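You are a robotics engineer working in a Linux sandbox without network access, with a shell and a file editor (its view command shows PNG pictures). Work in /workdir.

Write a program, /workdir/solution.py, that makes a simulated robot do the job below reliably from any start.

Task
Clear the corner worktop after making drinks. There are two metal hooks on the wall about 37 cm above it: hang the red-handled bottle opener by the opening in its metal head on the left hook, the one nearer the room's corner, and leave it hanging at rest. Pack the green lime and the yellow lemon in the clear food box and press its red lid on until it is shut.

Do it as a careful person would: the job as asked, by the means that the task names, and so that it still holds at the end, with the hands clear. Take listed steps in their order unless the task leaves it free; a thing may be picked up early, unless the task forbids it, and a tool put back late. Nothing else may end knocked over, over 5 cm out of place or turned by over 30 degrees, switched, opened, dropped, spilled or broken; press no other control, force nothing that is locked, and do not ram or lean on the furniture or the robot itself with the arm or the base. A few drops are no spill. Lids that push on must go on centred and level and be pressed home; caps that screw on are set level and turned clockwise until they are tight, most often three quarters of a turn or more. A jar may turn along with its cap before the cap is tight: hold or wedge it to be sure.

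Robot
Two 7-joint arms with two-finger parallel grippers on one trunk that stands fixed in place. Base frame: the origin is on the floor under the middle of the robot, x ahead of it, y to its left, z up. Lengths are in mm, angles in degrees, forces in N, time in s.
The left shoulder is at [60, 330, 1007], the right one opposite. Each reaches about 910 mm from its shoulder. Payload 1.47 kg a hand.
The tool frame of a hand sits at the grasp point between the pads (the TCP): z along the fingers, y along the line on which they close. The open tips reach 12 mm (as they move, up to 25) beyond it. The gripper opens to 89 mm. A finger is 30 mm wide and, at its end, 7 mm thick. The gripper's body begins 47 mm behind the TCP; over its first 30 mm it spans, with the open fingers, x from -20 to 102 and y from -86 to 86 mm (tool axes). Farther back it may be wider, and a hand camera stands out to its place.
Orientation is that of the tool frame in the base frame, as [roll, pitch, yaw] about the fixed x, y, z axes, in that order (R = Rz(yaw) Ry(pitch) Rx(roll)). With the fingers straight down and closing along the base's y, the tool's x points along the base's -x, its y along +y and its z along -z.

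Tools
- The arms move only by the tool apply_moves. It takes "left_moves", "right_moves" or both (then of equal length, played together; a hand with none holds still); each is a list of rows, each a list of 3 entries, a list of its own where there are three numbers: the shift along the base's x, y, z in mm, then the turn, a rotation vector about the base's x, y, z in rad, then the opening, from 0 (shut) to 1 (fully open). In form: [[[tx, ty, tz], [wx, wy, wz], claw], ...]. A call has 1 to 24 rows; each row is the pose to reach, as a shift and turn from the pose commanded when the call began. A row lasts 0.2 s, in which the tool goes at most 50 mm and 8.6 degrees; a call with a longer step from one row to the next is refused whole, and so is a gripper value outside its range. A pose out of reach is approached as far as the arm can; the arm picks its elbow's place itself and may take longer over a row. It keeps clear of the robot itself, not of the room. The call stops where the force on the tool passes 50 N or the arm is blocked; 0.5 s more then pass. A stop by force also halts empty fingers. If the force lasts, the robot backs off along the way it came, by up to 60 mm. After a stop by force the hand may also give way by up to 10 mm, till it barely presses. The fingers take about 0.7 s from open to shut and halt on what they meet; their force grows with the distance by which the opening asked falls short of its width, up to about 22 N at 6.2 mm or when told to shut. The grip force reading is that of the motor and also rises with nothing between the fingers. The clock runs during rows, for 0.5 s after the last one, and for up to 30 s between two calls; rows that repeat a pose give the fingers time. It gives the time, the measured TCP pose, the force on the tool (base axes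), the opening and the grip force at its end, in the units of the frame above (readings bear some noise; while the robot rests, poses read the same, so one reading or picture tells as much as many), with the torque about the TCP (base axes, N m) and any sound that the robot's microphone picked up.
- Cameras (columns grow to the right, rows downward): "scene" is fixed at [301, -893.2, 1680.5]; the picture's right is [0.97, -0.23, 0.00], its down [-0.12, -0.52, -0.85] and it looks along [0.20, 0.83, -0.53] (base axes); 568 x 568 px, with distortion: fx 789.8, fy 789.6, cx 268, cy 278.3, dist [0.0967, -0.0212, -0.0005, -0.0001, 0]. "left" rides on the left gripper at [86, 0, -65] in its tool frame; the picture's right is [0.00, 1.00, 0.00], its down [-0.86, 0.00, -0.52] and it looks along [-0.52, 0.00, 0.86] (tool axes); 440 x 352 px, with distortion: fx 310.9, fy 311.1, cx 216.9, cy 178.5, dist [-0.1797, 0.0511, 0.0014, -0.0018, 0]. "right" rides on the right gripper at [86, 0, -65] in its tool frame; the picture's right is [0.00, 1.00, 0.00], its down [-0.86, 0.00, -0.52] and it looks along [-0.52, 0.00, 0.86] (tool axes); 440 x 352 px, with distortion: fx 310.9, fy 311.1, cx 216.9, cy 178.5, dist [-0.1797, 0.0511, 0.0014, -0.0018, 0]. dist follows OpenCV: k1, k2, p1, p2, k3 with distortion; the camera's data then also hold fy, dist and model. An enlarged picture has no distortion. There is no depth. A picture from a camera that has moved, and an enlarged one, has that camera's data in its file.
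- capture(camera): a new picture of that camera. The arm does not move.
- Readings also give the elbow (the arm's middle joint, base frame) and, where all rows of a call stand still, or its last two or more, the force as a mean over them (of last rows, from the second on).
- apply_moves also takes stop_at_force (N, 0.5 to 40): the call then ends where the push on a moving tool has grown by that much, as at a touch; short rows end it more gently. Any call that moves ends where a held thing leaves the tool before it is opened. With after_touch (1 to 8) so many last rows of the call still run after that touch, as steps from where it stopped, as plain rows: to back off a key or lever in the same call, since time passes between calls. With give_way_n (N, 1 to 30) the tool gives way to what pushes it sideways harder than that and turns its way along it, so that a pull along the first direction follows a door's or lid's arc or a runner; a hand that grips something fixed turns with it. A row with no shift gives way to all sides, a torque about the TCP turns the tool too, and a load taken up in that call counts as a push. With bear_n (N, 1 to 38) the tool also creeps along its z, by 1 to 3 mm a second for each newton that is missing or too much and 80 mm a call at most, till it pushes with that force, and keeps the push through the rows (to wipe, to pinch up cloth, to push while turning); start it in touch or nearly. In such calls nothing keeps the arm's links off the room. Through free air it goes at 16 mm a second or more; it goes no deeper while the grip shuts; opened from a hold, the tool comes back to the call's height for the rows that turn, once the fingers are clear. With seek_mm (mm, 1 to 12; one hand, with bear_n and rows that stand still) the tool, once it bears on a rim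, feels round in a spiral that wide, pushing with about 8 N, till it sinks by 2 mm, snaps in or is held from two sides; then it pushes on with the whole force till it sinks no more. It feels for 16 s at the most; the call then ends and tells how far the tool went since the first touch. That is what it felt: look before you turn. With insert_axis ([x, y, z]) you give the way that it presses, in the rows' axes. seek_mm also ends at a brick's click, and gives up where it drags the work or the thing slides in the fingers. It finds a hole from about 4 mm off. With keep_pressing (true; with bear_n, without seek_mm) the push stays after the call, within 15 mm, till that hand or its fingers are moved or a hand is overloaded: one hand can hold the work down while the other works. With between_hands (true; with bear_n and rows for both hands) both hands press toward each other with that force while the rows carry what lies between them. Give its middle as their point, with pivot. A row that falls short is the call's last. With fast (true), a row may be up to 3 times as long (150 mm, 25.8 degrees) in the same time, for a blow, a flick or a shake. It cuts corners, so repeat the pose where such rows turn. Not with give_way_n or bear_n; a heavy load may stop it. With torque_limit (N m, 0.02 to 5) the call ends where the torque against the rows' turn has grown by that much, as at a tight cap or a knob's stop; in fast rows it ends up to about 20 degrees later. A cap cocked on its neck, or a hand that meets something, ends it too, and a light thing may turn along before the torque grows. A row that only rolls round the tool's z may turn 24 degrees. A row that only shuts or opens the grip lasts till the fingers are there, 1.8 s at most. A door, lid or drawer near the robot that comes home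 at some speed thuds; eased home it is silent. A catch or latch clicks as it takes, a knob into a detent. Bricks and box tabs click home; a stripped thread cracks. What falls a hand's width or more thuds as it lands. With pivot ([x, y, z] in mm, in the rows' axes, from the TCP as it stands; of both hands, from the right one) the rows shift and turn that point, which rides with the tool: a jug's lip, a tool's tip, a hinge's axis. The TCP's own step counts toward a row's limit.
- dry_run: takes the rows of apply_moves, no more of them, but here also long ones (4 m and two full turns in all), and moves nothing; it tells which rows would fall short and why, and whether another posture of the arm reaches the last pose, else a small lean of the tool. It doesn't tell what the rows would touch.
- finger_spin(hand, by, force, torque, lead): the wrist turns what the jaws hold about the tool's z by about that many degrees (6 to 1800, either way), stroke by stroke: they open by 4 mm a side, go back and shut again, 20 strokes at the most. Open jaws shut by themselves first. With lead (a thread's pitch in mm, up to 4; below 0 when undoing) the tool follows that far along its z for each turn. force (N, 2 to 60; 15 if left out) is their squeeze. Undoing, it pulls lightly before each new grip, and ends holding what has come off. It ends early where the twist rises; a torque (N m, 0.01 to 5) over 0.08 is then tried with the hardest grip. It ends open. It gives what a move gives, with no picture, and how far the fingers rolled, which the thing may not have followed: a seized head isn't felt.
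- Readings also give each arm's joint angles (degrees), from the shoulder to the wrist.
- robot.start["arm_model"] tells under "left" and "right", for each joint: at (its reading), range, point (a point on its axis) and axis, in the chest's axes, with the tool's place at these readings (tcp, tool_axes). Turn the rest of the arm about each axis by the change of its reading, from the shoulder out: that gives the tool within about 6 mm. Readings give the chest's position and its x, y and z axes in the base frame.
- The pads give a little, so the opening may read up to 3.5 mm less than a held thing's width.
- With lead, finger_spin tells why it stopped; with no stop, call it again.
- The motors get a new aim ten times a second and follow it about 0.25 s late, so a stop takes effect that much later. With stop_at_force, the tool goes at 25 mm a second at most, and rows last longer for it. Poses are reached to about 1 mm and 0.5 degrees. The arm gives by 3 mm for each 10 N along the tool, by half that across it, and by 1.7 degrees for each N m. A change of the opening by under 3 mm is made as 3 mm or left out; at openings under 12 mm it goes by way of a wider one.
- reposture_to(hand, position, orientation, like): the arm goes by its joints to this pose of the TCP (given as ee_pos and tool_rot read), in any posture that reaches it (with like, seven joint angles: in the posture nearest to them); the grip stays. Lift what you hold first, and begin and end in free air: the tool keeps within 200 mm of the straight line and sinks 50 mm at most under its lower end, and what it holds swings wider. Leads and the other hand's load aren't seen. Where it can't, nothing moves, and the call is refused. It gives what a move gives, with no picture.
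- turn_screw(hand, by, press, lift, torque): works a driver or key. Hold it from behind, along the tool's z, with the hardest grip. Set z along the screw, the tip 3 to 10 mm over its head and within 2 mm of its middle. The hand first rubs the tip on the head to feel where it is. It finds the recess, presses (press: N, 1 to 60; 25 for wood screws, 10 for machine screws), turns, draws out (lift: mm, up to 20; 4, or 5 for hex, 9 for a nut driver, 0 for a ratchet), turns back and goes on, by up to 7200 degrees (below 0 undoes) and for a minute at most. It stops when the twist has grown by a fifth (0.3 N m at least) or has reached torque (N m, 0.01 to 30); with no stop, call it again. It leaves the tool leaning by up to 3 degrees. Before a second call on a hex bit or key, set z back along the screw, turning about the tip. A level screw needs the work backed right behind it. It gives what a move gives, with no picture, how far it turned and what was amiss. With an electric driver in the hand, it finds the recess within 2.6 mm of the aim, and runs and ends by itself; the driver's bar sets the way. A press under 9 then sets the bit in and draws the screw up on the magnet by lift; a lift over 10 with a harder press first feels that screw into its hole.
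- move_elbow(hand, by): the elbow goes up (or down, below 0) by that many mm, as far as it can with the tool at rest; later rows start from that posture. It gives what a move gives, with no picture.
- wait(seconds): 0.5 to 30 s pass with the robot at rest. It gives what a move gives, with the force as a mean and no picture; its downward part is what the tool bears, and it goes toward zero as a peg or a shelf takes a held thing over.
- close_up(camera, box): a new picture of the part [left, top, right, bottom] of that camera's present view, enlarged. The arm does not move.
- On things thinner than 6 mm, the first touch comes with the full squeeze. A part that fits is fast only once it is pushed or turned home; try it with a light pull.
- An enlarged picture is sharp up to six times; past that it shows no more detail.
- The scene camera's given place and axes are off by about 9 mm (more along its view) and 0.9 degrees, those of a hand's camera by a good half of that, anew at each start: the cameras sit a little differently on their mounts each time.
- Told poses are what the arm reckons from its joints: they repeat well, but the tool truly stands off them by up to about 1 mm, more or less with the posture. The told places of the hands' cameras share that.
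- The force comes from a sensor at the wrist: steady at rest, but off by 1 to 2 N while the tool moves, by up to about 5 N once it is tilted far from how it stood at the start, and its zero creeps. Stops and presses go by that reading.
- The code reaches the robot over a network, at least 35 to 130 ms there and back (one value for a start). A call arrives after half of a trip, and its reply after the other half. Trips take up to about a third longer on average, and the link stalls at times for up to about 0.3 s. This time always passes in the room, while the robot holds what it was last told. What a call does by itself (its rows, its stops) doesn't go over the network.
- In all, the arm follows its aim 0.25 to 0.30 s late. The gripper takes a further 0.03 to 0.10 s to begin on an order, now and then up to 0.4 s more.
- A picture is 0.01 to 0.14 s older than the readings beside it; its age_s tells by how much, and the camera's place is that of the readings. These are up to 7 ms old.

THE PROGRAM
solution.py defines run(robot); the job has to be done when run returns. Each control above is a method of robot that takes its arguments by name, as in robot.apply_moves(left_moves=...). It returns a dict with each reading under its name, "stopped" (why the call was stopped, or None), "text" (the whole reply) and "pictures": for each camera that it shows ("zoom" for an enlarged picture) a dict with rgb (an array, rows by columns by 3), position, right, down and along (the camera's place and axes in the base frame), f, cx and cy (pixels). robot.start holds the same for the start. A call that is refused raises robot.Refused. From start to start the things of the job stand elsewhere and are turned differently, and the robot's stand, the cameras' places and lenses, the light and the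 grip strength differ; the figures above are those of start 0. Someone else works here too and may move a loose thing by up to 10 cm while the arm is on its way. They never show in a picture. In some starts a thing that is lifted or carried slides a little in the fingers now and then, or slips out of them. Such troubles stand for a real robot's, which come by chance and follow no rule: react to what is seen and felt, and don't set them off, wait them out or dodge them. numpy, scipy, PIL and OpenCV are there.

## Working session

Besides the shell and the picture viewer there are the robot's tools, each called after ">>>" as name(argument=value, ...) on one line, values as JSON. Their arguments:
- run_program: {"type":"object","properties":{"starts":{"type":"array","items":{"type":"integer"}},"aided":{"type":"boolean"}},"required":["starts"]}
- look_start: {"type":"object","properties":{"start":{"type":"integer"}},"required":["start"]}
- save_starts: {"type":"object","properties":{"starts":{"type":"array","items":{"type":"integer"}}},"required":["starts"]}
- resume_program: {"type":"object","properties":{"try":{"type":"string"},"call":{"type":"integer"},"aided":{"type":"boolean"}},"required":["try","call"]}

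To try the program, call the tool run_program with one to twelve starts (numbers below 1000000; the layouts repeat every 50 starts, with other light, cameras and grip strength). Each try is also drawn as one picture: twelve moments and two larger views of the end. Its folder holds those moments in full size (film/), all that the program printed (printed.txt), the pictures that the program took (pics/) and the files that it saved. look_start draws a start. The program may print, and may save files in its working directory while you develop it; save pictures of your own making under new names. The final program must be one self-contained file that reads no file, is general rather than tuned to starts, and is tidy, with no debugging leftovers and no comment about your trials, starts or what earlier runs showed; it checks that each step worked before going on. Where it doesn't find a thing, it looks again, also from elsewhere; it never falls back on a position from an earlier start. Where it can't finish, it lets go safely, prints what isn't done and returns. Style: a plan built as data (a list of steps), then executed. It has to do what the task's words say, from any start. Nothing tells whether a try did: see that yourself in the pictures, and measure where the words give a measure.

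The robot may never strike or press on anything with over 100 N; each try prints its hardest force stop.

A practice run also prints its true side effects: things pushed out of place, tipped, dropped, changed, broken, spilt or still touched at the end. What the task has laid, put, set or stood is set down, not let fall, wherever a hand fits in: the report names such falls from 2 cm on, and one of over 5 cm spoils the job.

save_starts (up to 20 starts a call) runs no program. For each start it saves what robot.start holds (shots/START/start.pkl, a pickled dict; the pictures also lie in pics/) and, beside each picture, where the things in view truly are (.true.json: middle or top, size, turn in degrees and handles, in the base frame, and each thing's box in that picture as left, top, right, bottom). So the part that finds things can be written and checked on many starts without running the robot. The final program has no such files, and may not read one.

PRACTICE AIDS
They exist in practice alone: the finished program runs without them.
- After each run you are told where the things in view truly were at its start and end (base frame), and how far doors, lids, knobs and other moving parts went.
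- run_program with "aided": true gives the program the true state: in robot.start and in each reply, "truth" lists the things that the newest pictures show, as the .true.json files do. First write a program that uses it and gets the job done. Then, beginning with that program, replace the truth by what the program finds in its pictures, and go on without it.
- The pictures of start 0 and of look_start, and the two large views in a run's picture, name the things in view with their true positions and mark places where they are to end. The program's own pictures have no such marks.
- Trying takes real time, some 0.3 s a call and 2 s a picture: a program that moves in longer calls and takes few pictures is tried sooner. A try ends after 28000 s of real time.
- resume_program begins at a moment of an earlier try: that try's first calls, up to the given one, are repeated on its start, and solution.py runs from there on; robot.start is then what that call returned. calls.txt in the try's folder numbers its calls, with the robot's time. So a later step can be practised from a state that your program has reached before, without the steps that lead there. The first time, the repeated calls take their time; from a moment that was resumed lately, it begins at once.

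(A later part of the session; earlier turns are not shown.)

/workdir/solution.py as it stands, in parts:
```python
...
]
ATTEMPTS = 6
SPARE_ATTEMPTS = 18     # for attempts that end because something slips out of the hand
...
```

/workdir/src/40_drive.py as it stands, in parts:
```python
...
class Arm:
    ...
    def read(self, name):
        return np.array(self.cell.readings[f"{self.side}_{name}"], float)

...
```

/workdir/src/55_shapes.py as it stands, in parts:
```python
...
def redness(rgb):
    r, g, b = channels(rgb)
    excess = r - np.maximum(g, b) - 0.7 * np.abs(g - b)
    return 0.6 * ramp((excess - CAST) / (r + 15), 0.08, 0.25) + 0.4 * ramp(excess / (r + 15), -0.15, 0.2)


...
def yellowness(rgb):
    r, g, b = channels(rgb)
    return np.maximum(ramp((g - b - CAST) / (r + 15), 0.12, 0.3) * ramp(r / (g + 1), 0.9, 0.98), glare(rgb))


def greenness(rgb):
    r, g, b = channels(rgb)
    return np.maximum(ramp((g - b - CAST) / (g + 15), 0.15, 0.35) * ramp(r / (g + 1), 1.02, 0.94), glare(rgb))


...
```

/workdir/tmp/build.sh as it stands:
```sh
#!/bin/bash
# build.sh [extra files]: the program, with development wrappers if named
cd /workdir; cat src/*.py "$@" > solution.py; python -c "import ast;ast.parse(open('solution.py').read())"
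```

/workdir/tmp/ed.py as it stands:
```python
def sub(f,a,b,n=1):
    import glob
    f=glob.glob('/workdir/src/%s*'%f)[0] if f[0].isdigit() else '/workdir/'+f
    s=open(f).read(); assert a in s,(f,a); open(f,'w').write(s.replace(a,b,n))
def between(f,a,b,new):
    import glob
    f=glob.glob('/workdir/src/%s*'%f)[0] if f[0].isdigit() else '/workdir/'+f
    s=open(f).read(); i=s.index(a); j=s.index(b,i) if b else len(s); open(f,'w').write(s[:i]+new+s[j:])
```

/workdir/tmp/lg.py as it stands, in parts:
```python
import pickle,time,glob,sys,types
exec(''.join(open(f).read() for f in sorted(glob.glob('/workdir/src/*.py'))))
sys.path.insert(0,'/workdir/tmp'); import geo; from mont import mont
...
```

View /workdir/tmp/m1.png

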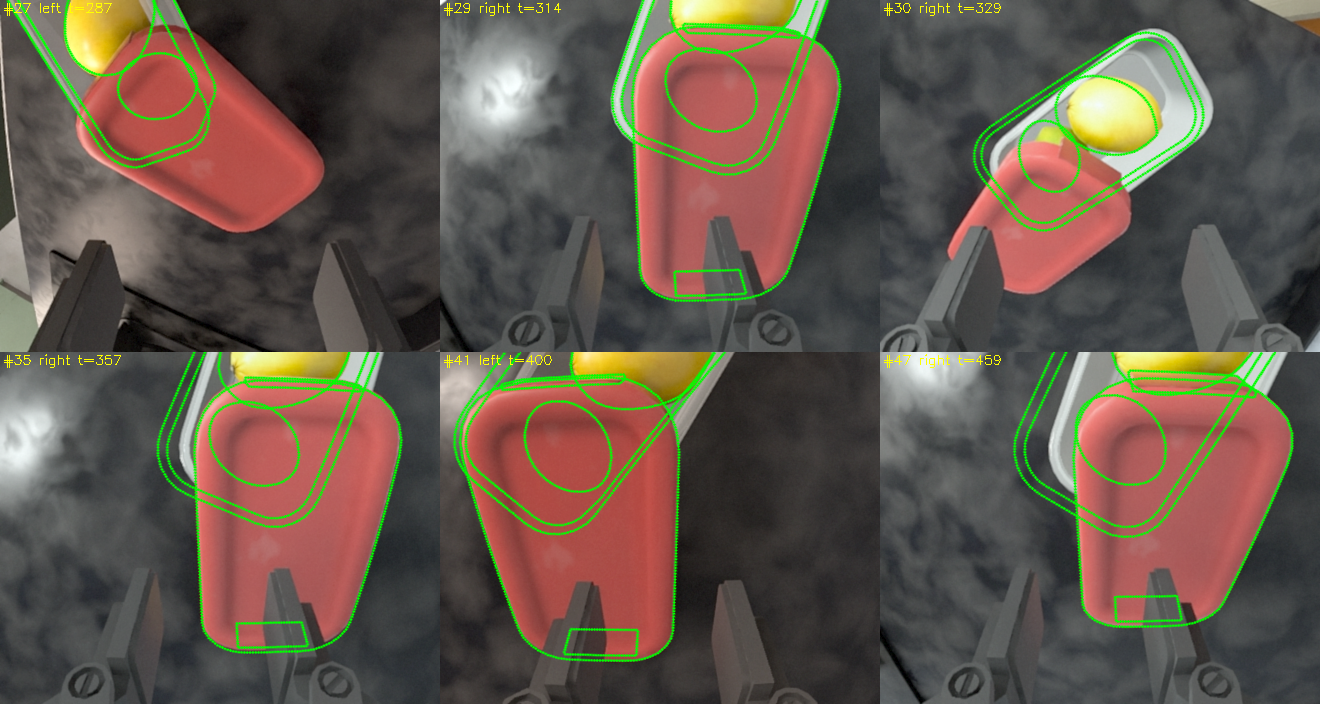

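```bash
cd /workdir/runs; sed -n '178,186p' 057_start338/calls.txt | cut -c1-420; echo; awk '$1>=160 && $1<=182' 057_start314/calls.txt | cut -c1-260 | head -40; head -5 057_start314/calls.txt | cut -c1-300
```

```text
178 317.8 s apply_moves
179 320.8 s apply_moves
180 322.9 s apply_moves
181 325.0 s apply_moves
182 327.9 s apply_moves
183 330.5 s apply_moves
184 332.3 s apply_moves
185 333.0 s capture
186 334.7 s apply_moves

160 273.4 s apply_moves
161 275.8 s apply_moves
162 278.0 s apply_moves
163 279.8 s apply_moves
164 280.2 s capture
165 281.7 s apply_moves
166 282.1 s capture
167 284.4 s apply_moves
168 284.8 s capture
169 286.6 s apply_moves
170 287.0 s capture
171 291.2 s apply_moves
172 293.5 s reposture_to
173 295.2 s reposture_to
174 297.0 s reposture_to
175 298.6 s reposture_to
176 300.0 s reposture_to
177 301.7 s reposture_to
178 303.4 s reposture_to
179 305.9 s apply_moves
180 309.1 s apply_moves
181 309.6 s capture
182 314.0 s apply_moves
1 1.4 s apply_moves
2 4.1 s apply_moves
3 6.1 s apply_moves
4 6.5 s capture
5 10.3 s apply_moves
```

```bash
cd /workdir/tmp; python - <<'E'
from ed import *
sub('80','ATTEMPTS = 6','ATTEMPTS = 8')
E
./build.sh; cd ..; awk 'length>120' solution.py; grep -nE "truth|open\(|pickle|savefig|imwrite|TODO|debug|start [0-9]" solution.py; wc -l solution.py; python -m pyflakes solution.py 2>&1 | head; cp solution.py old/final_1.py; ls runs | sed 's/.*start//' | sort -n | uniq | awk '$1>=300' | tr '\n' ' '
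```

```text
2151 solution.py
python3.13: No module named pyflakes
307 314 316 318 320 330 334 335 338 339 340 345 
```

>>> run_program(starts=[401,405,409,413,417,421,425,429,433,437,441,446])

```text
start 401: the program ran to its end; ended at 295 s after 163 calls; force stops 0; side effects: none; picture: runs/058_start401/film.png
truly, at the start (base frame, mm): bottle opener middle [685.0, 155.0, 812.0], turned 93.0 degrees; left corner hook top [853.0, 158.0, 1172.0], turned -90.0 degrees; lime middle [555.0, 146.0, 823.0], turned -179.0 degrees; food box middle [450.0, 50.0, 830.0], turned -6.0 degrees; lemon middle [647.0, -40.0, 828.0], turned -96.0 degrees; light switch middle [455.0, 440.0, 1236.0], turned to 6.0 degrees (shut -6.0, open 6.0); lid middle [509.0, -130.0, 813.0], turned 0.0 degrees
truly, at the end (base frame, mm): bottle opener middle [843.0, 158.0, 1110.0], turned 149.0 degrees; left corner hook top [853.0, 158.0, 1172.0], turned -90.0 degrees; lime middle [490.0, 52.0, 828.0], turned 80.0 degrees; food box middle [450.0, 51.0, 830.0], turned -6.0 degrees; lemon middle [426.0, 56.0, 832.0], turned -56.0 degrees
truly, parts that move: light switch turns from -6 (shut) to 6 (open) degrees: 6 at the start, 6 to 6 on the way, 6 at the end

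start 405: the program ran to its end; ended at 581 s after 312 calls; force stops 0; side effects: none; picture: runs/058_start405/film.png
truly, at the start (base frame, mm): bottle opener middle [858.0, 261.0, 812.0], turned -89.0 degrees; left corner hook top [903.0, 108.0, 1172.0], turned -90.0 degrees; lime middle [496.0, 211.0, 823.0], turned -2.0 degrees; food box middle [715.0, 3.0, 830.0], turned 78.0 degrees; lemon middle [844.0, -234.0, 828.0], turned -180.0 degrees; light switch middle [505.0, 390.0, 1236.0], turned to 6.0 degrees (shut -6.0, open 6.0)
truly, at the end (base frame, mm): bottle opener middle [895.0, 107.0, 1110.0], turned -174.0 degrees; left corner hook top [903.0, 108.0, 1172.0], turned -90.0 degrees; food box middle [703.0, 6.0, 830.0], turned 78.0 degrees; light switch middle [505.0, 390.0, 1236.0], turned to 6.0 degrees (shut -6.0, open 6.0)
truly, parts that move: light switch turns from -6 (shut) to 6 (open) degrees: 6 at the start, 6 to 6 on the way, 6 at the end; left pan cupboard door turns from 0 (shut) to 88 (open) degrees: 0 at the start, 0 to 0 on the way, 0 at the end; right pan cupboard door turns from 0 (shut) to 100 (open) degrees: 0 at the start, 0 to 0 on the way, 0 at the end

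start 409: the program ran to its end; ended at 427 s after 223 calls; force stops 0; side effects: none; picture: runs/058_start409/film.png
truly, at the start (base frame, mm): bottle opener middle [661.0, 279.0, 812.0], turned 52.0 degrees; left corner hook top [903.0, 158.0, 1172.0], turned -90.0 degrees; lime middle [530.0, 230.0, 823.0], turned 0.0 degrees; food box middle [513.0, 46.0, 830.0], turned -136.0 degrees; lemon middle [856.0, 93.0, 828.0], turned -8.0 degrees; light switch middle [505.0, 440.0, 1236.0], turned to 6.0 degrees (shut -6.0, open 6.0)
truly, at the end (base frame, mm): bottle opener middle [894.0, 158.0, 1110.0], turned 158.0 degrees; left corner hook top [903.0, 158.0, 1172.0], turned -90.0 degrees; lime middle [539.0, 66.0, 827.0], turned -52.0 degrees; food box middle [516.0, 44.0, 830.0], turned -136.0 degrees; lemon middle [499.0, 26.0, 833.0], turned 96.0 degrees; light switch middle [505.0, 440.0, 1236.0], turned to 6.0 degrees (shut -6.0, open 6.0)
truly, parts that move: light switch turns from -6 (shut) to 6 (open) degrees: 6 at the start, 6 to 6 on the way, 6 at the end; left pan cupboard door turns from 0 (shut) to 88 (open) degrees: 0 at the start, 0 to 0 on the way, 0 at the end
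Setback: the lid slipped out of the hand.

start 413: the program ran to its end; ended at 481 s after 272 calls; force stops 0; side effects: none; picture: runs/058_start413/film.png
truly, at the start (base frame, mm): bottle opener middle [691.0, 384.0, 812.0], turned 83.0 degrees; left corner hook top [753.0, 258.0, 1172.0], turned -90.0 degrees; lime middle [385.0, 468.0, 823.0], turned -93.0 degrees; food box middle [526.0, 240.0, 830.0], turned 29.0 degrees; lemon middle [698.0, 112.0, 828.0], turned 2.0 degrees; lid middle [409.0, -30.0, 813.0], turned 0.0 degrees
truly, at the end (base frame, mm): bottle opener middle [751.0, 257.0, 1108.0], turned 177.0 degrees; left corner hook top [753.0, 258.0, 1172.0], turned -90.0 degrees; food box middle [524.0, 243.0, 830.0], turned 28.0 degrees; light switch middle [355.0, 540.0, 1236.0], turned to 6.0 degrees (shut -6.0, open 6.0)
truly, parts that move: light switch turns from -6 (shut) to 6 (open) degrees: 6 at the start, 6 to 6 on the way, 6 at the end
Setback: the lid slipped out of the hand.
Setback: the lid slipped out of the hand.
Setback: the lid slipped out of the hand.

start 417: the program ran to its end; ended at 409 s after 226 calls; force stops 0; side effects: none; picture: runs/058_start417/film.png
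truly, at the start (base frame, mm): bottle opener middle [699.0, 345.0, 812.0], turned 88.0 degrees; left corner hook top [853.0, 158.0, 1172.0], turned -90.0 degrees; lime middle [440.0, 198.0, 823.0], turned -8.0 degrees; food box middle [416.0, 55.0, 830.0], turned -124.0 degrees; lemon middle [734.0, 39.0, 828.0], turned -180.0 degrees; lid middle [509.0, -130.0, 813.0], turned 0.0 degrees
truly, at the end (base frame, mm): bottle opener middle [857.0, 158.0, 1108.0], turned -3.0 degrees; left corner hook top [853.0, 158.0, 1172.0], turned -90.0 degrees; food box middle [414.0, 57.0, 830.0], turned -125.0 degrees; light switch middle [455.0, 440.0, 1236.0], turned to 6.0 degrees (shut -6.0, open 6.0)
truly, parts that move: left pan cupboard door turns from 0 (shut) to 88 (open) degrees: 0 at the start, 0 to 0 on the way, 0 at the end; light switch turns from -6 (shut) to 6 (open) degrees: 6 at the start, 6 to 6 on the way, 6 at the end
Setback: the bottle opener slipped out of the hand.
Setback: the left hand was stopped: stopped in row 1 (left hand): the held thing left the tool; the commanded pose is now the measured one.

start 421: the program ran to its end; ended at 385 s after 199 calls; force stops 0; side effects: none; picture: runs/058_start421/film.png
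truly, at the start (base frame, mm): bottle opener middle [594.0, 225.0, 812.0], turned 97.0 degrees; left corner hook top [853.0, 158.0, 1172.0], turned -90.0 degrees; lime middle [425.0, 232.0, 823.0], turned 81.0 degrees; food box middle [412.0, 81.0, 830.0], turned -132.0 degrees; lemon middle [710.0, 0.0, 828.0], turned 0.0 degrees; light switch middle [455.0, 440.0, 1236.0], turned to 6.0 degrees (shut -6.0, open 6.0)
truly, at the end (base frame, mm): bottle opener middle [846.0, 159.0, 1110.0], turned 130.0 degrees; left corner hook top [853.0, 158.0, 1172.0], turned -90.0 degrees; food box middle [409.0, 82.0, 830.0], turned -132.0 degrees; light switch middle [455.0, 440.0, 1236.0], turned to 6.0 degrees (shut -6.0, open 6.0)
truly, parts that move: light switch turns from -6 (shut) to 6 (open) degrees: 6 at the start, 6 to 6 on the way, 6 at the end; left pan cupboard door turns from 0 (shut) to 88 (open) degrees: 0 at the start, 0 to 0 on the way, 0 at the end
Setback: the bottle opener does not sit in the hand as it should.
Setback: the bottle opener slipped out of the hand.

start 425: the program ran to its end; ended at 437 s after 237 calls; force stops 0; side effects: none; picture: runs/058_start425/film.png
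truly, at the start (base frame, mm): bottle opener middle [774.0, 115.0, 812.0], turned -137.0 degrees; left corner hook top [903.0, 158.0, 1172.0], turned -90.0 degrees; lime middle [514.0, 266.0, 823.0], turned 93.0 degrees; food box middle [504.0, 50.0, 830.0], turned -99.0 degrees; lemon middle [815.0, -137.0, 828.0], turned -86.0 degrees; light switch middle [505.0, 440.0, 1236.0], turned to 6.0 degrees (shut -6.0, open 6.0)
truly, at the end (base frame, mm): bottle opener middle [893.0, 158.0, 1110.0], turned 170.0 degrees; left corner hook top [903.0, 158.0, 1172.0], turned -90.0 degrees; lime middle [510.0, 81.0, 827.0], turned -179.0 degrees; food box middle [503.0, 51.0, 830.0], turned -99.0 degrees; lemon middle [495.0, 20.0, 833.0], turned -47.0 degrees; light switch middle [505.0, 440.0, 1236.0], turned to 6.0 degrees (shut -6.0, open 6.0)
truly, parts that move: light switch turns from -6 (shut) to 6 (open) degrees: 6 at the start, 6 to 6 on the way, 6 at the end; left pan cupboard door turns from 0 (shut) to 88 (open) degrees: 0 at the start, 0 to 0 on the way, 0 at the end

start 429: the program ran to its end; ended at 359 s after 182 calls; force stops 0; side effects: none; picture: runs/058_start429/film.png
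truly, at the start (base frame, mm): bottle opener middle [780.0, 119.0, 812.0], turned 88.0 degrees; lime middle [378.0, 348.0, 823.0], turned 177.0 degrees; food box middle [433.0, 126.0, 830.0], turned 150.0 degrees; lemon middle [634.0, -95.0, 828.0], turned -4.0 degrees; light switch middle [405.0, 490.0, 1236.0], turned to 6.0 degrees (shut -6.0, open 6.0); lid middle [459.0, -80.0, 813.0], turned 0.0 degrees
truly, at the end (base frame, mm): bottle opener middle [801.0, 209.0, 1108.0], turned 125.0 degrees; food box middle [432.0, 123.0, 830.0], turned 149.0 degrees; lemon middle [455.0, 104.0, 832.0], turned 18.0 degrees; light switch middle [405.0, 490.0, 1236.0], turned to 6.0 degrees (shut -6.0, open 6.0)
truly, parts that move: light switch turns from -6 (shut) to 6 (open) degrees: 6 at the start, 6 to 6 on the way, 6 at the end; left pan cupboard door turns from 0 (shut) to 88 (open) degrees: 0 at the start, 0 to 0 on the way, 0 at the end

start 433: the program ran to its end; ended at 453 s after 246 calls; force stops 0; side effects: none; picture: runs/058_start433/film.png
truly, at the start (base frame, mm): bottle opener middle [780.0, 359.0, 812.0], turned 65.0 degrees; left corner hook top [853.0, 158.0, 1172.0], turned -90.0 degrees; lime middle [564.0, 361.0, 823.0], turned 173.0 degrees; food box middle [556.0, 83.0, 830.0], turned -87.0 degrees; lemon middle [814.0, 92.0, 828.0], turned -2.0 degrees; light switch middle [455.0, 440.0, 1236.0], turned to 6.0 degrees (shut -6.0, open 6.0)
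truly, at the end (base frame, mm): bottle opener middle [843.0, 158.0, 1110.0], turned 142.0 degrees; left corner hook top [853.0, 158.0, 1172.0], turned -90.0 degrees; food box middle [554.0, 83.0, 830.0], turned -87.0 degrees; light switch middle [455.0, 440.0, 1236.0], turned to 6.0 degrees (shut -6.0, open 6.0)
truly, parts that move: light switch turns from -6 (shut) to 6 (open) degrees: 6 at the start, 6 to 6 on the way, 6 at the end
Setback: the bottle opener does not sit in the hand as it should.
Setback: the bottle opener slipped out of the hand.
Setback: the bottle opener slipped out of the hand.

start 437: the program ran to its end; ended at 343 s after 184 calls; force stops 0; side effects: none; picture: runs/058_start437/film.png
truly, at the start (base frame, mm): bottle opener middle [708.0, 241.0, 812.0], turned 88.0 degrees; left corner hook top [853.0, 208.0, 1172.0], turned -90.0 degrees; lime middle [558.0, 355.0, 823.0], turned 96.0 degrees; food box middle [513.0, 202.0, 830.0], turned -139.0 degrees; lemon middle [710.0, 50.0, 828.0], turned 0.0 degrees; light switch middle [455.0, 490.0, 1236.0], turned to 6.0 degrees (shut -6.0, open 6.0)
truly, at the end (base frame, mm): bottle opener middle [849.0, 207.0, 1109.0], turned -146.0 degrees; left corner hook top [853.0, 208.0, 1172.0], turned -90.0 degrees; food box middle [510.0, 203.0, 830.0], turned -138.0 degrees; light switch middle [455.0, 490.0, 1236.0], turned to 6.0 degrees (shut -6.0, open 6.0)
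truly, parts that move: light switch turns from -6 (shut) to 6 (open) degrees: 6 at the start, 6 to 6 on the way, 6 at the end
Setback: the lid slipped out of the hand.

start 441: the program ran to its end; ended at 400 s after 219 calls; force stops 0; side effects: none; picture: runs/058_start441/film.png
truly, at the start (base frame, mm): bottle opener middle [735.0, 163.0, 812.0], turned -177.0 degrees; left corner hook top [853.0, 158.0, 1172.0], turned -90.0 degrees; lime middle [471.0, 211.0, 823.0], turned -95.0 degrees; food box middle [488.0, 11.0, 830.0], turned 176.0 degrees; lemon middle [669.0, 81.0, 828.0], turned -87.0 degrees; lid middle [509.0, -130.0, 813.0], turned 0.0 degrees
truly, at the end (base frame, mm): bottle opener middle [843.0, 157.0, 1110.0], turned 170.0 degrees; left corner hook top [853.0, 158.0, 1172.0], turned -90.0 degrees; food box middle [488.0, 7.0, 830.0], turned 175.0 degrees; light switch middle [455.0, 440.0, 1236.0], turned to 6.0 degrees (shut -6.0, open 6.0)
truly, parts that move: left pan cupboard door turns from 0 (shut) to 88 (open) degrees: 0 at the start, 0 to 0 on the way, 0 at the end; light switch turns from -6 (shut) to 6 (open) degrees: 6 at the start, 6 to 6 on the way, 6 at the end
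Setback: the fingers did not catch the bottle opener.
Setback: the lid slipped out of the hand.

start 446: the program ran to its end; ended at 341 s after 183 calls; force stops 0; side effects: none; picture: runs/058_start446/film.png
truly, at the start (base frame, mm): bottle opener middle [766.0, 224.0, 812.0], turned -97.0 degrees; left corner hook top [853.0, 158.0, 1172.0], turned -90.0 degrees; lime middle [496.0, 200.0, 823.0], turned 90.0 degrees; food box middle [563.0, 52.0, 830.0], turned 67.0 degrees; lemon middle [709.0, -31.0, 828.0], turned 93.0 degrees; light switch middle [455.0, 440.0, 1236.0], turned to 6.0 degrees (shut -6.0, open 6.0)
truly, at the end (base frame, mm): bottle opener middle [848.0, 158.0, 1109.0], turned 164.0 degrees; left corner hook top [853.0, 158.0, 1172.0], turned -90.0 degrees; food box middle [562.0, 51.0, 830.0], turned 68.0 degrees; light switch middle [455.0, 440.0, 1236.0], turned to 6.0 degrees (shut -6.0, open 6.0)
truly, parts that move: light switch turns from -6 (shut) to 6 (open) degrees: 6 at the start, 6 to 6 on the way, 6 at the end; left pan cupboard door turns from 0 (shut) to 88 (open) degrees: 0 at the start, 0 to 0 on the way, 0 at the end
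```

```bash
cd /workdir/runs; ls 058_start401 058_start401/film; ls 058_start401/pics | tail -5; grep -c . 058_start401/calls.txt; grep -i "snap\|pop" 058_start401/calls.txt | head
```

```text
058_start401:
calls.txt
film
film.png
pics
printed.txt
solution.py

058_start401/film:
00_0s.png
01_18s.png
02_35s.png
03_58s.png
04_75s.png
05_96s.png
06_116s.png
07_143s.png
08_171s.png
09_219s.png
10_261s.png
11_295s.png
171_right.png
176_right.json
176_right.png
179_right.json
179_right.png
163
```

View /workdir/runs/058_start401/film.png

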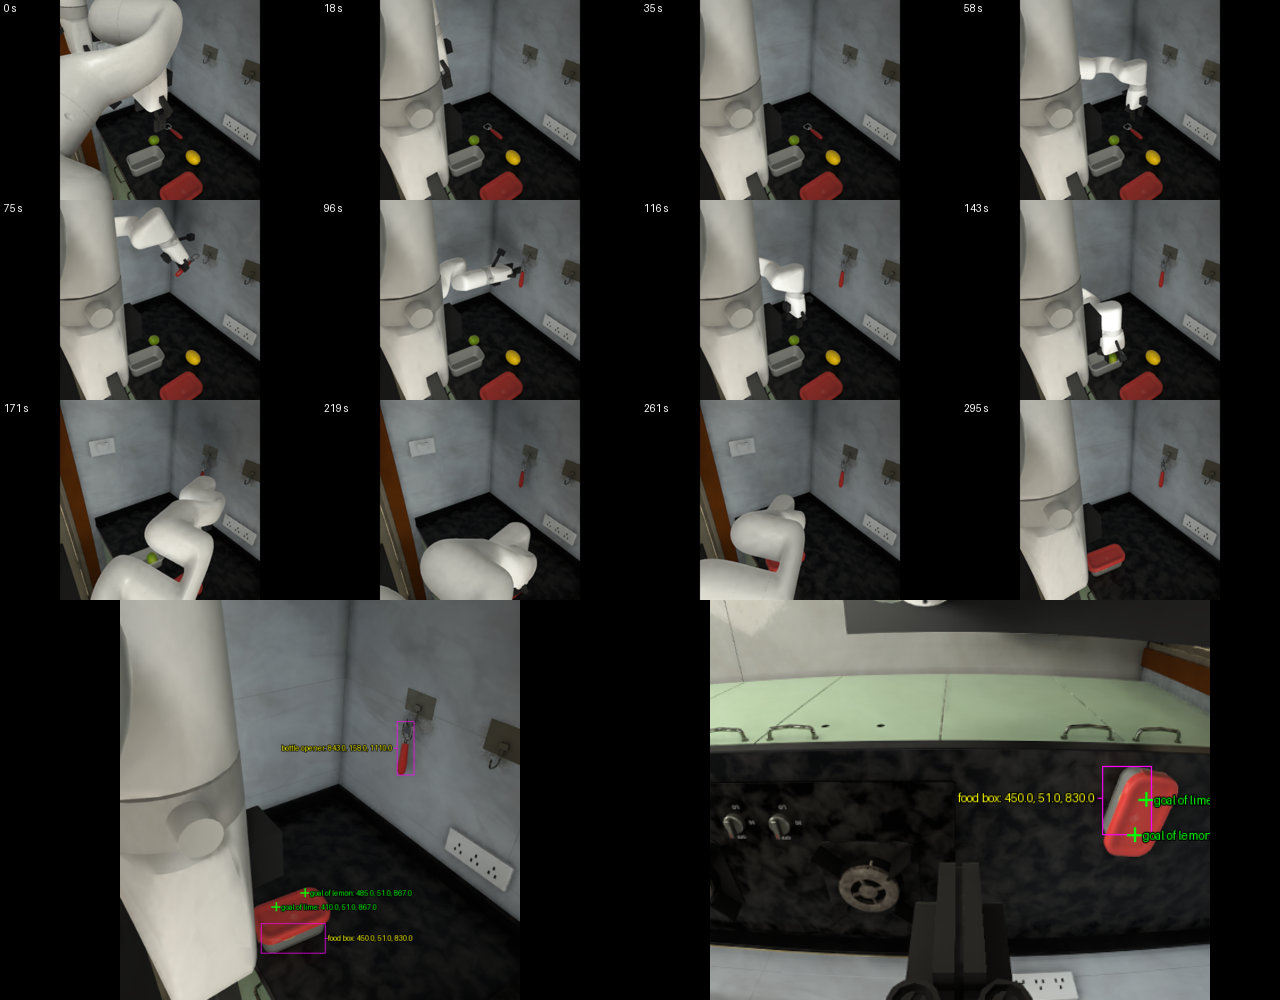

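```bash
cd /workdir/tmp; cat > ends.py <<'E'
import sys,glob,cv2,numpy as np
runs=sorted(glob.glob('/workdir/runs/%s_start*'%sys.argv[1]))
for n in range(0,len(runs),6):
    tiles=[]
    for r in runs[n:n+6]:
        f=cv2.imread(r+'/film.png'); a=f[600:1000,120:520]; b=cv2.resize(f[600:1000,710:1210],(300,240))
        t=np.zeros((400,700,3),np.uint8); t[:,:400]=a; t[80:320,400:]=b
        t=np.uint8(255*(t/255.)**0.7); cv2.putText(t,r.split('/')[-1],(410,40),0,0.8,(0,255,255),2); tiles.append(t)
    while len(tiles)%2: tiles.append(np.zeros_like(tiles[0]))
    cv2.imwrite('/workdir/tmp/e%d.png'%(n//6),np.vstack([np.hstack(tiles[i:i+2]) for i in range(0,len(tiles),2)]))
E
python ends.py 058; ls e?.png
```

```text
e0.png
e1.png
```

View /workdir/tmp/e0.png

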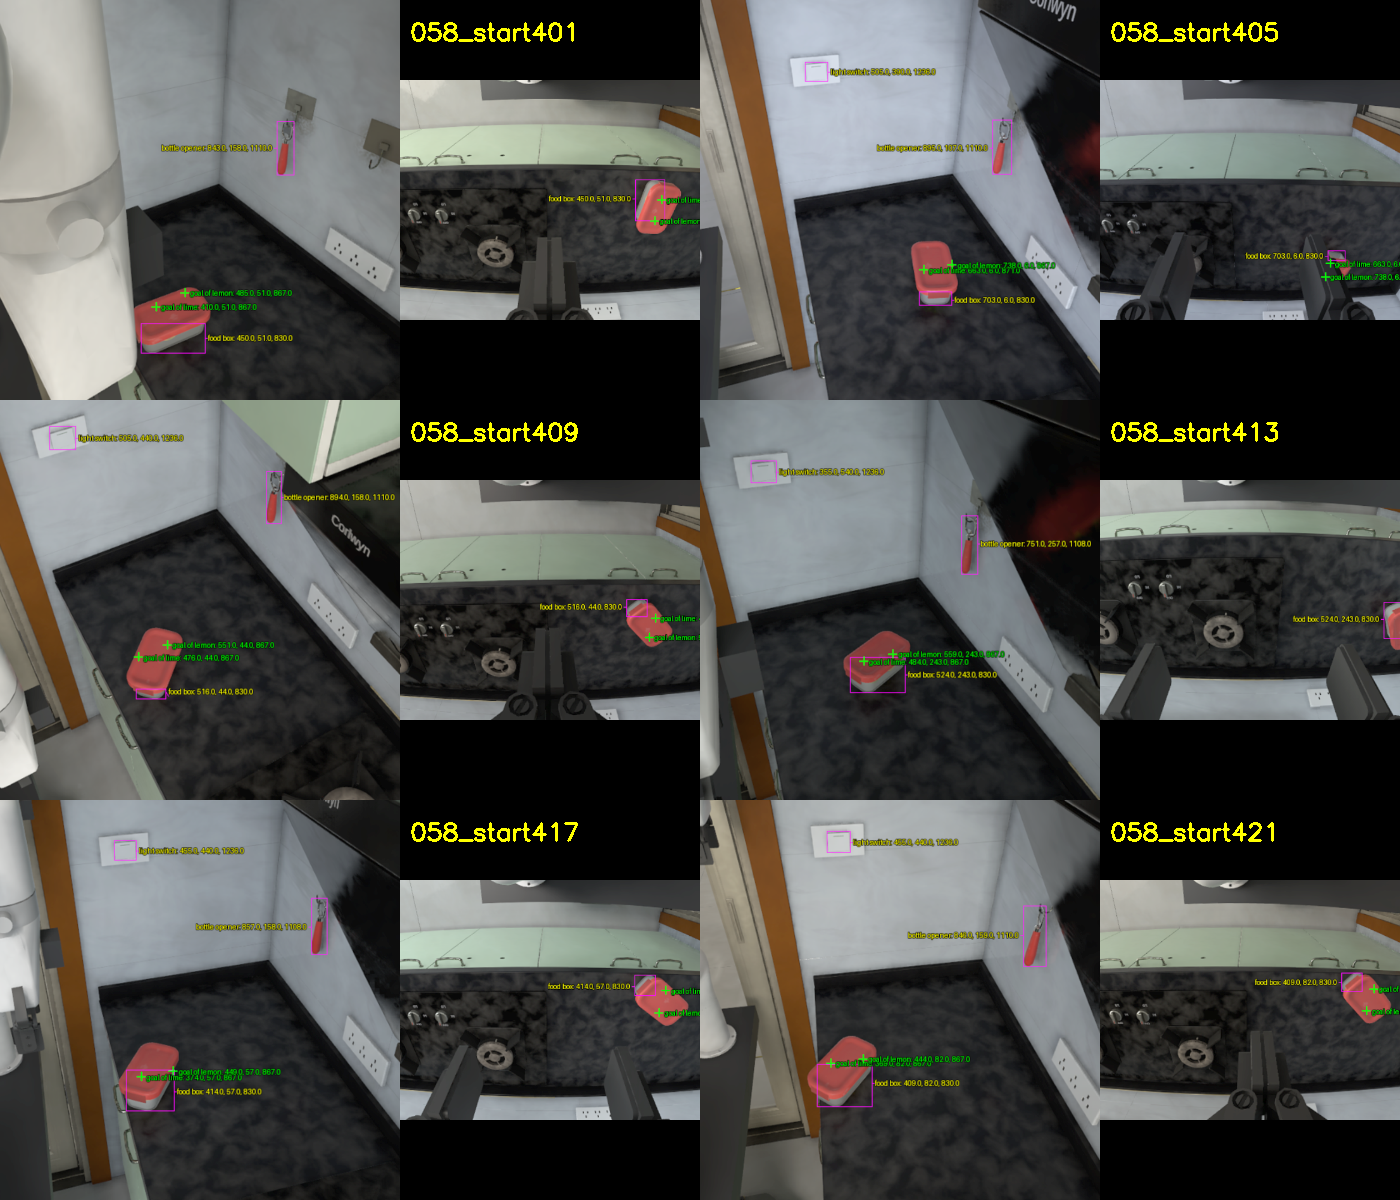

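View /workdir/tmp/e1.png

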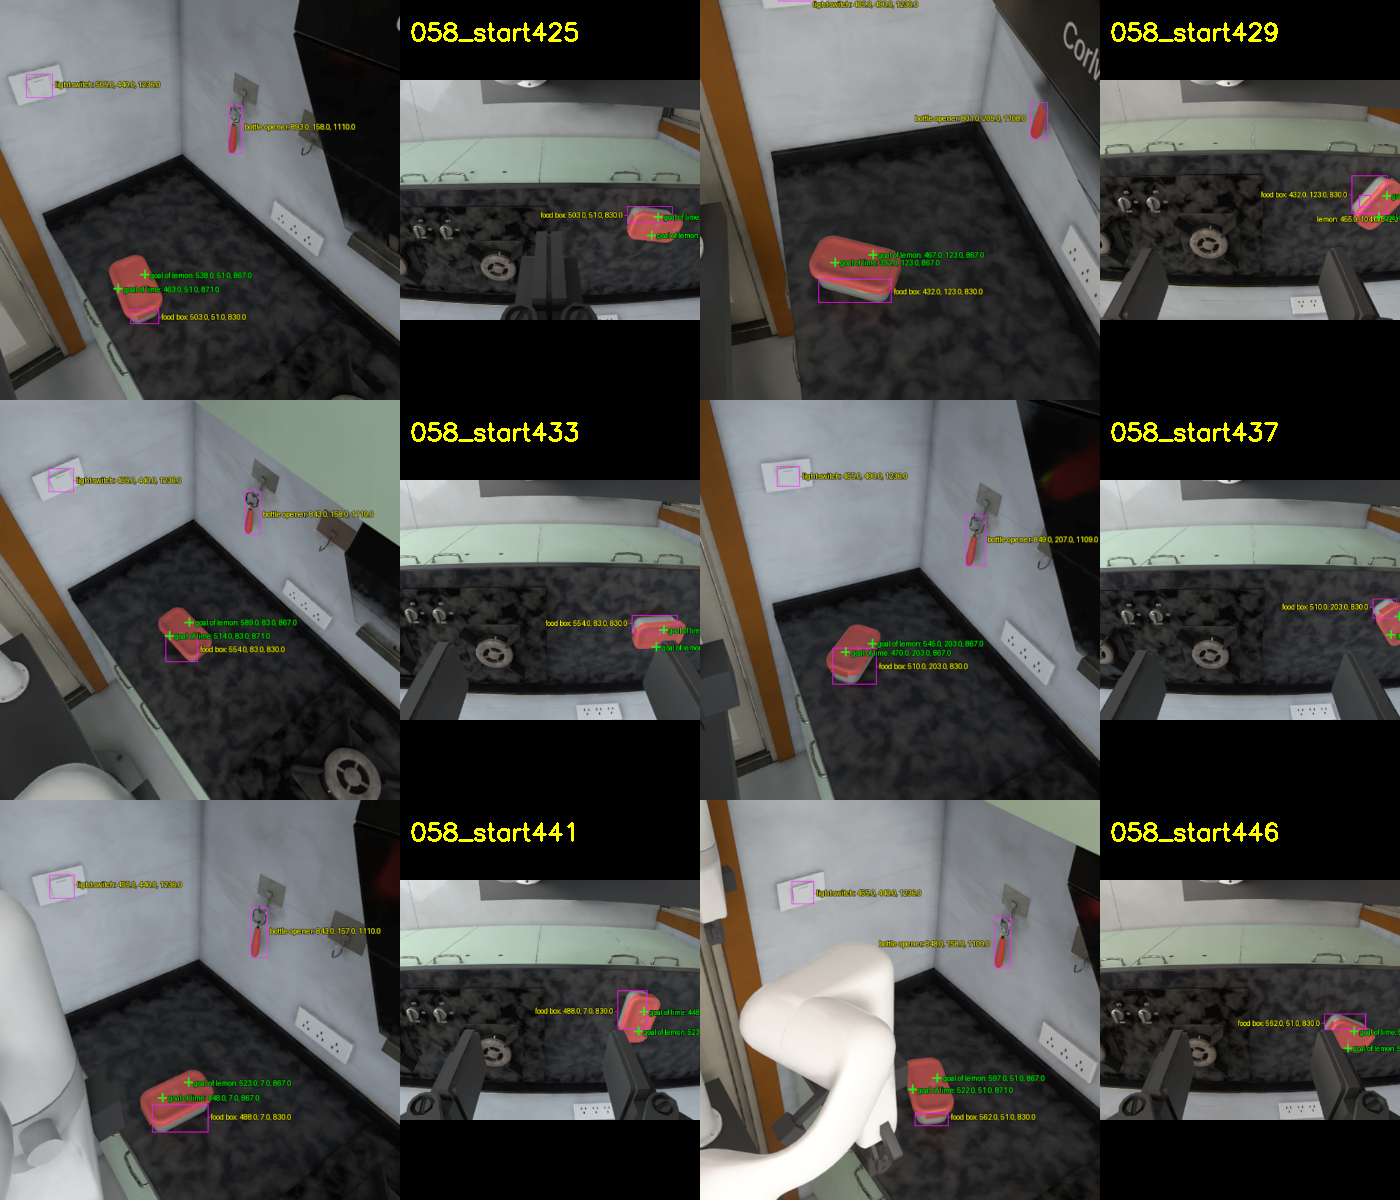

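```bash
cd /workdir/tmp; export OMP_NUM_THREADS=1; cat > packed.py <<'E'
import sys,glob,cv2,numpy as np,re
exec(''.join(open(f).read() for f in sorted(glob.glob('/workdir/src/*.py'))))
tiles=[]
for r in sorted(glob.glob('/workdir/runs/%s_start*'%sys.argv[1])):
    best=None
    for f in sorted(glob.glob(r+'/pics/*_left.png')+glob.glob(r+'/pics/*_right.png'),key=lambda f:int(f.split('/')[-1].split('_')[0])):
        im=cv2.imread(f); c=np.float32(im[...,::-1]); ok=c[...,1]<230
        y=((yellowness(c)>0.8)&ok); g=((greenness(c)>0.8)&ok)
        if y.sum()>1500 and g.sum()>1000 and (redness(c)>0.8).sum()<9000:
            d=np.linalg.norm(np.mean(np.nonzero(y),axis=1)-np.mean(np.nonzero(g),axis=1))/np.sqrt(y.sum())
            if d<1.6 and (best is None or best[0]<min(y.sum(),3000)+min(g.sum(),2000)+1): best=(min(y.sum(),3000)+min(g.sum(),2000),f,im)
    t=np.uint8(255*(best[2]/255.)**0.75) if best else np.zeros((352,440,3),np.uint8)
    t=cv2.resize(t,(330,264)); cv2.putText(t,r.split('/')[-1][4:]+' '+(best[1].split('/')[-1] if best else ''),(3,14),0,0.5,(0,255,255)); tiles.append(t)
while len(tiles)%4: tiles.append(np.zeros_like(tiles[0]))
cv2.imwrite('/workdir/tmp/m1.png',np.vstack([np.hstack(tiles[i:i+4]) for i in range(0,len(tiles),4)]))
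E
python packed.py 058; grep -c "Not done" ../runs/058*/printed.txt
```

```text
../runs/058_start401/printed.txt:0
../runs/058_start405/printed.txt:0
../runs/058_start409/printed.txt:0
../runs/058_start413/printed.txt:0
../runs/058_start417/printed.txt:0
../runs/058_start421/printed.txt:0
../runs/058_start425/printed.txt:0
../runs/058_start429/printed.txt:0
../runs/058_start433/printed.txt:0
../runs/058_start437/printed.txt:0
../runs/058_start441/printed.txt:0
../runs/058_start446/printed.txt:0
```

View /workdir/tmp/m1.png

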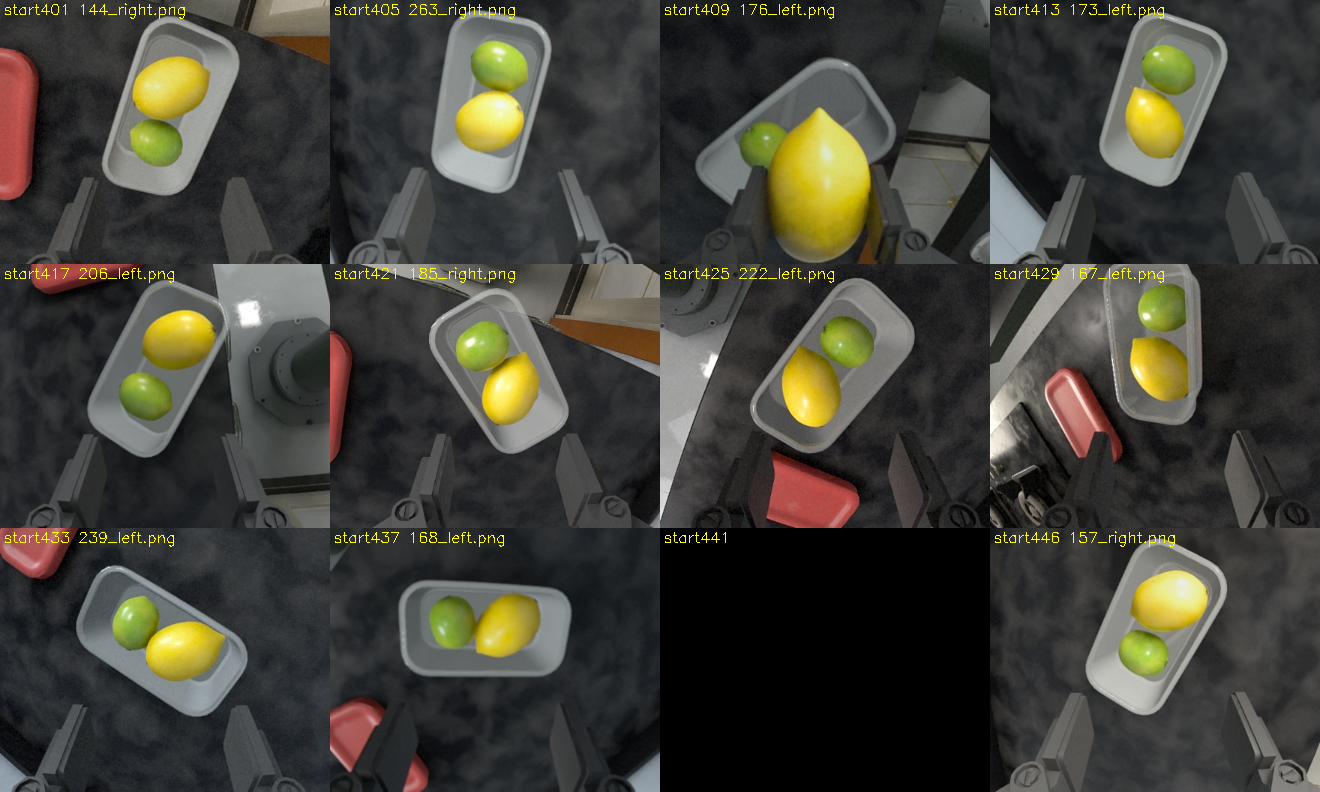

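```bash
cd /workdir/tmp; cat > pv.py <<'E'
import sys,glob,cv2,numpy as np
r=glob.glob('/workdir/runs/'+sys.argv[1])[0]
F=sorted(glob.glob(r+'/pics/*_left.png')+glob.glob(r+'/pics/*_right.png'),key=lambda f:int(f.split('/')[-1].split('_')[0]))
F=eval('F['+sys.argv[2]+']'); tiles=[]
for f in F:
    t=cv2.resize(np.uint8(255*(cv2.imread(f)/255.)**0.75),(264,211)); cv2.putText(t,f.split('/')[-1],(3,14),0,0.5,(0,255,255)); tiles.append(t)
while len(tiles)%5: tiles.append(np.zeros_like(tiles[0]))
cv2.imwrite('/workdir/tmp/'+sys.argv[3],np.vstack([np.hstack(tiles[i:i+5]) for i in range(0,len(tiles),5)]))
E
python pv.py 058_start441 -15: m1.png; python pv.py 058_start417 7:27 m2.png; grep -n capture ../runs/058_start417/calls.txt | head -24 | cut -d: -f2 | tr '\n' ';'; ls ../runs/058_start417/pics | wc -l
```

```text
4 6.3 s capture;6 9.8 s capture;13 21.1 s capture;16 25.8 s capture;24 37.6 s capture;29 45.8 s capture;31 49.9 s capture;39 61.9 s capture;41 66.4 s capture;53 88.8 s capture;60 100.1 s capture;65 108.7 s capture;67 113.3 s capture;76 130.5 s capture;81 137.2 s capture;83 140.0 s capture;86 143.6 s capture;89 150.0 s capture;91 154.6 s capture;97 166.7 s capture;110 189.1 s capture;111 189.8 s capture;112 190.3 s capture;113 190.8 s capture;92
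```

View /workdir/tmp/m1.png

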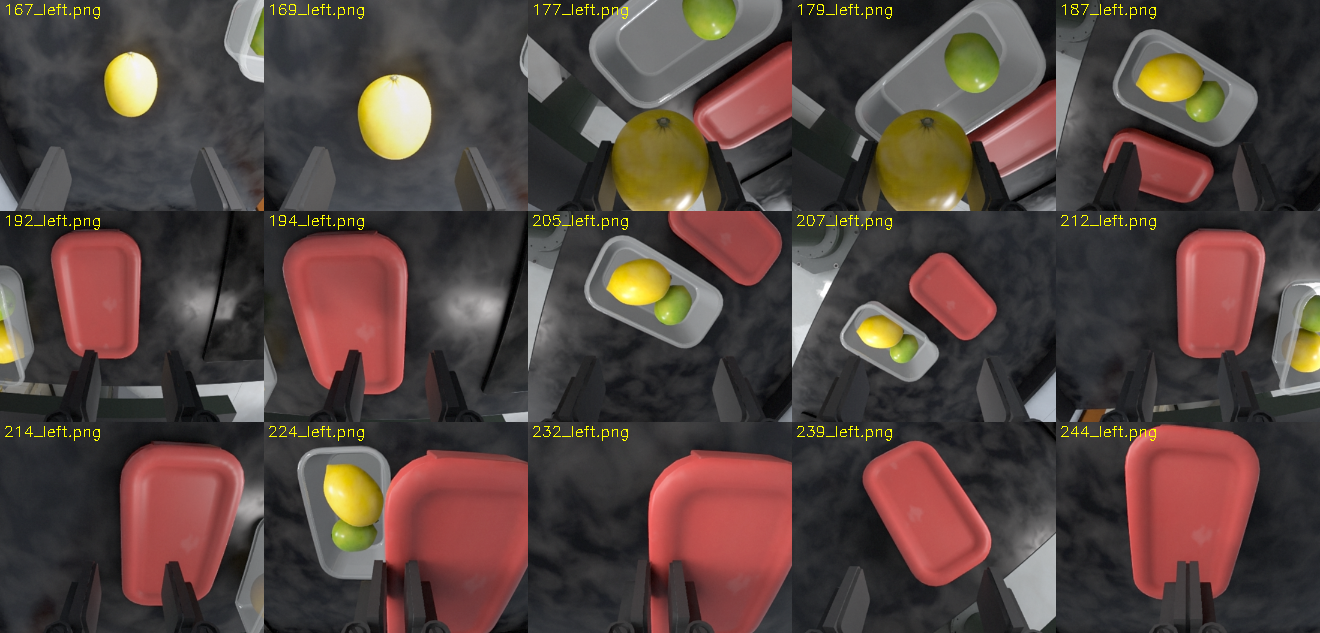

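View /workdir/tmp/m2.png

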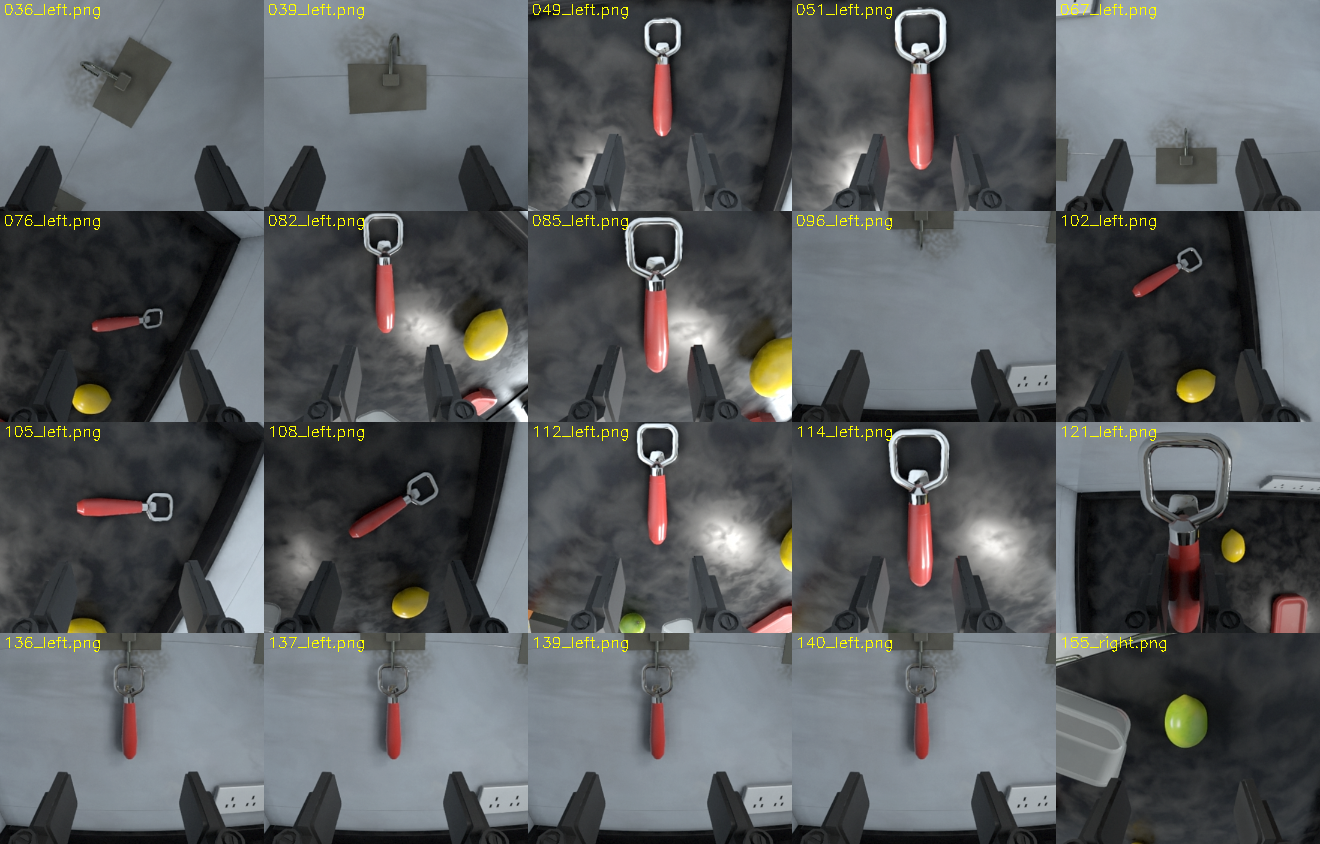

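```bash
cd /workdir/runs; sed -n '41,82p' 058_start417/calls.txt | tr '\n' ';'; grep -h "held thing left" */printed.txt | grep Setback | sort | uniq -c
```

```text
41 66.4 s capture;42 67.9 s apply_moves;43 71.9 s apply_moves;44 73.5 s apply_moves;45 75.1 s apply_moves;46 77.4 s apply_moves;47 79.6 s reposture_to;48 81.3 s reposture_to;49 83.0 s reposture_to;50 84.7 s reposture_to;51 86.5 s reposture_to;52 88.3 s apply_moves;53 88.8 s capture;54 90.8 s reposture_to;55 92.6 s reposture_to;56 94.3 s reposture_to;57 96.1 s reposture_to;58 97.9 s reposture_to;59 99.6 s reposture_to;60 100.1 s capture;61 103.5 s apply_moves;62 105.1 s reposture_to;63 106.7 s reposture_to;64 108.2 s reposture_to;65 108.7 s capture;66 112.8 s apply_moves;67 113.3 s capture;68 115.0 s apply_moves;69 119.0 s apply_moves;70 120.7 s apply_moves;71 122.4 s apply_moves;72 123.0 s apply_moves;73 125.6 s apply_moves;74 128.0 s apply_moves;75 130.0 s apply_moves;76 130.5 s capture;77 132.4 s apply_moves;78 133.8 s reposture_to;79 135.3 s reposture_to;80 136.8 s reposture_to;81 137.2 s capture;82 139.5 s reposture_to;      1 Setback: the left hand was stopped: stopped in row 1 (left hand): the held thing left the tool; the commanded pose is now the measured one.
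```

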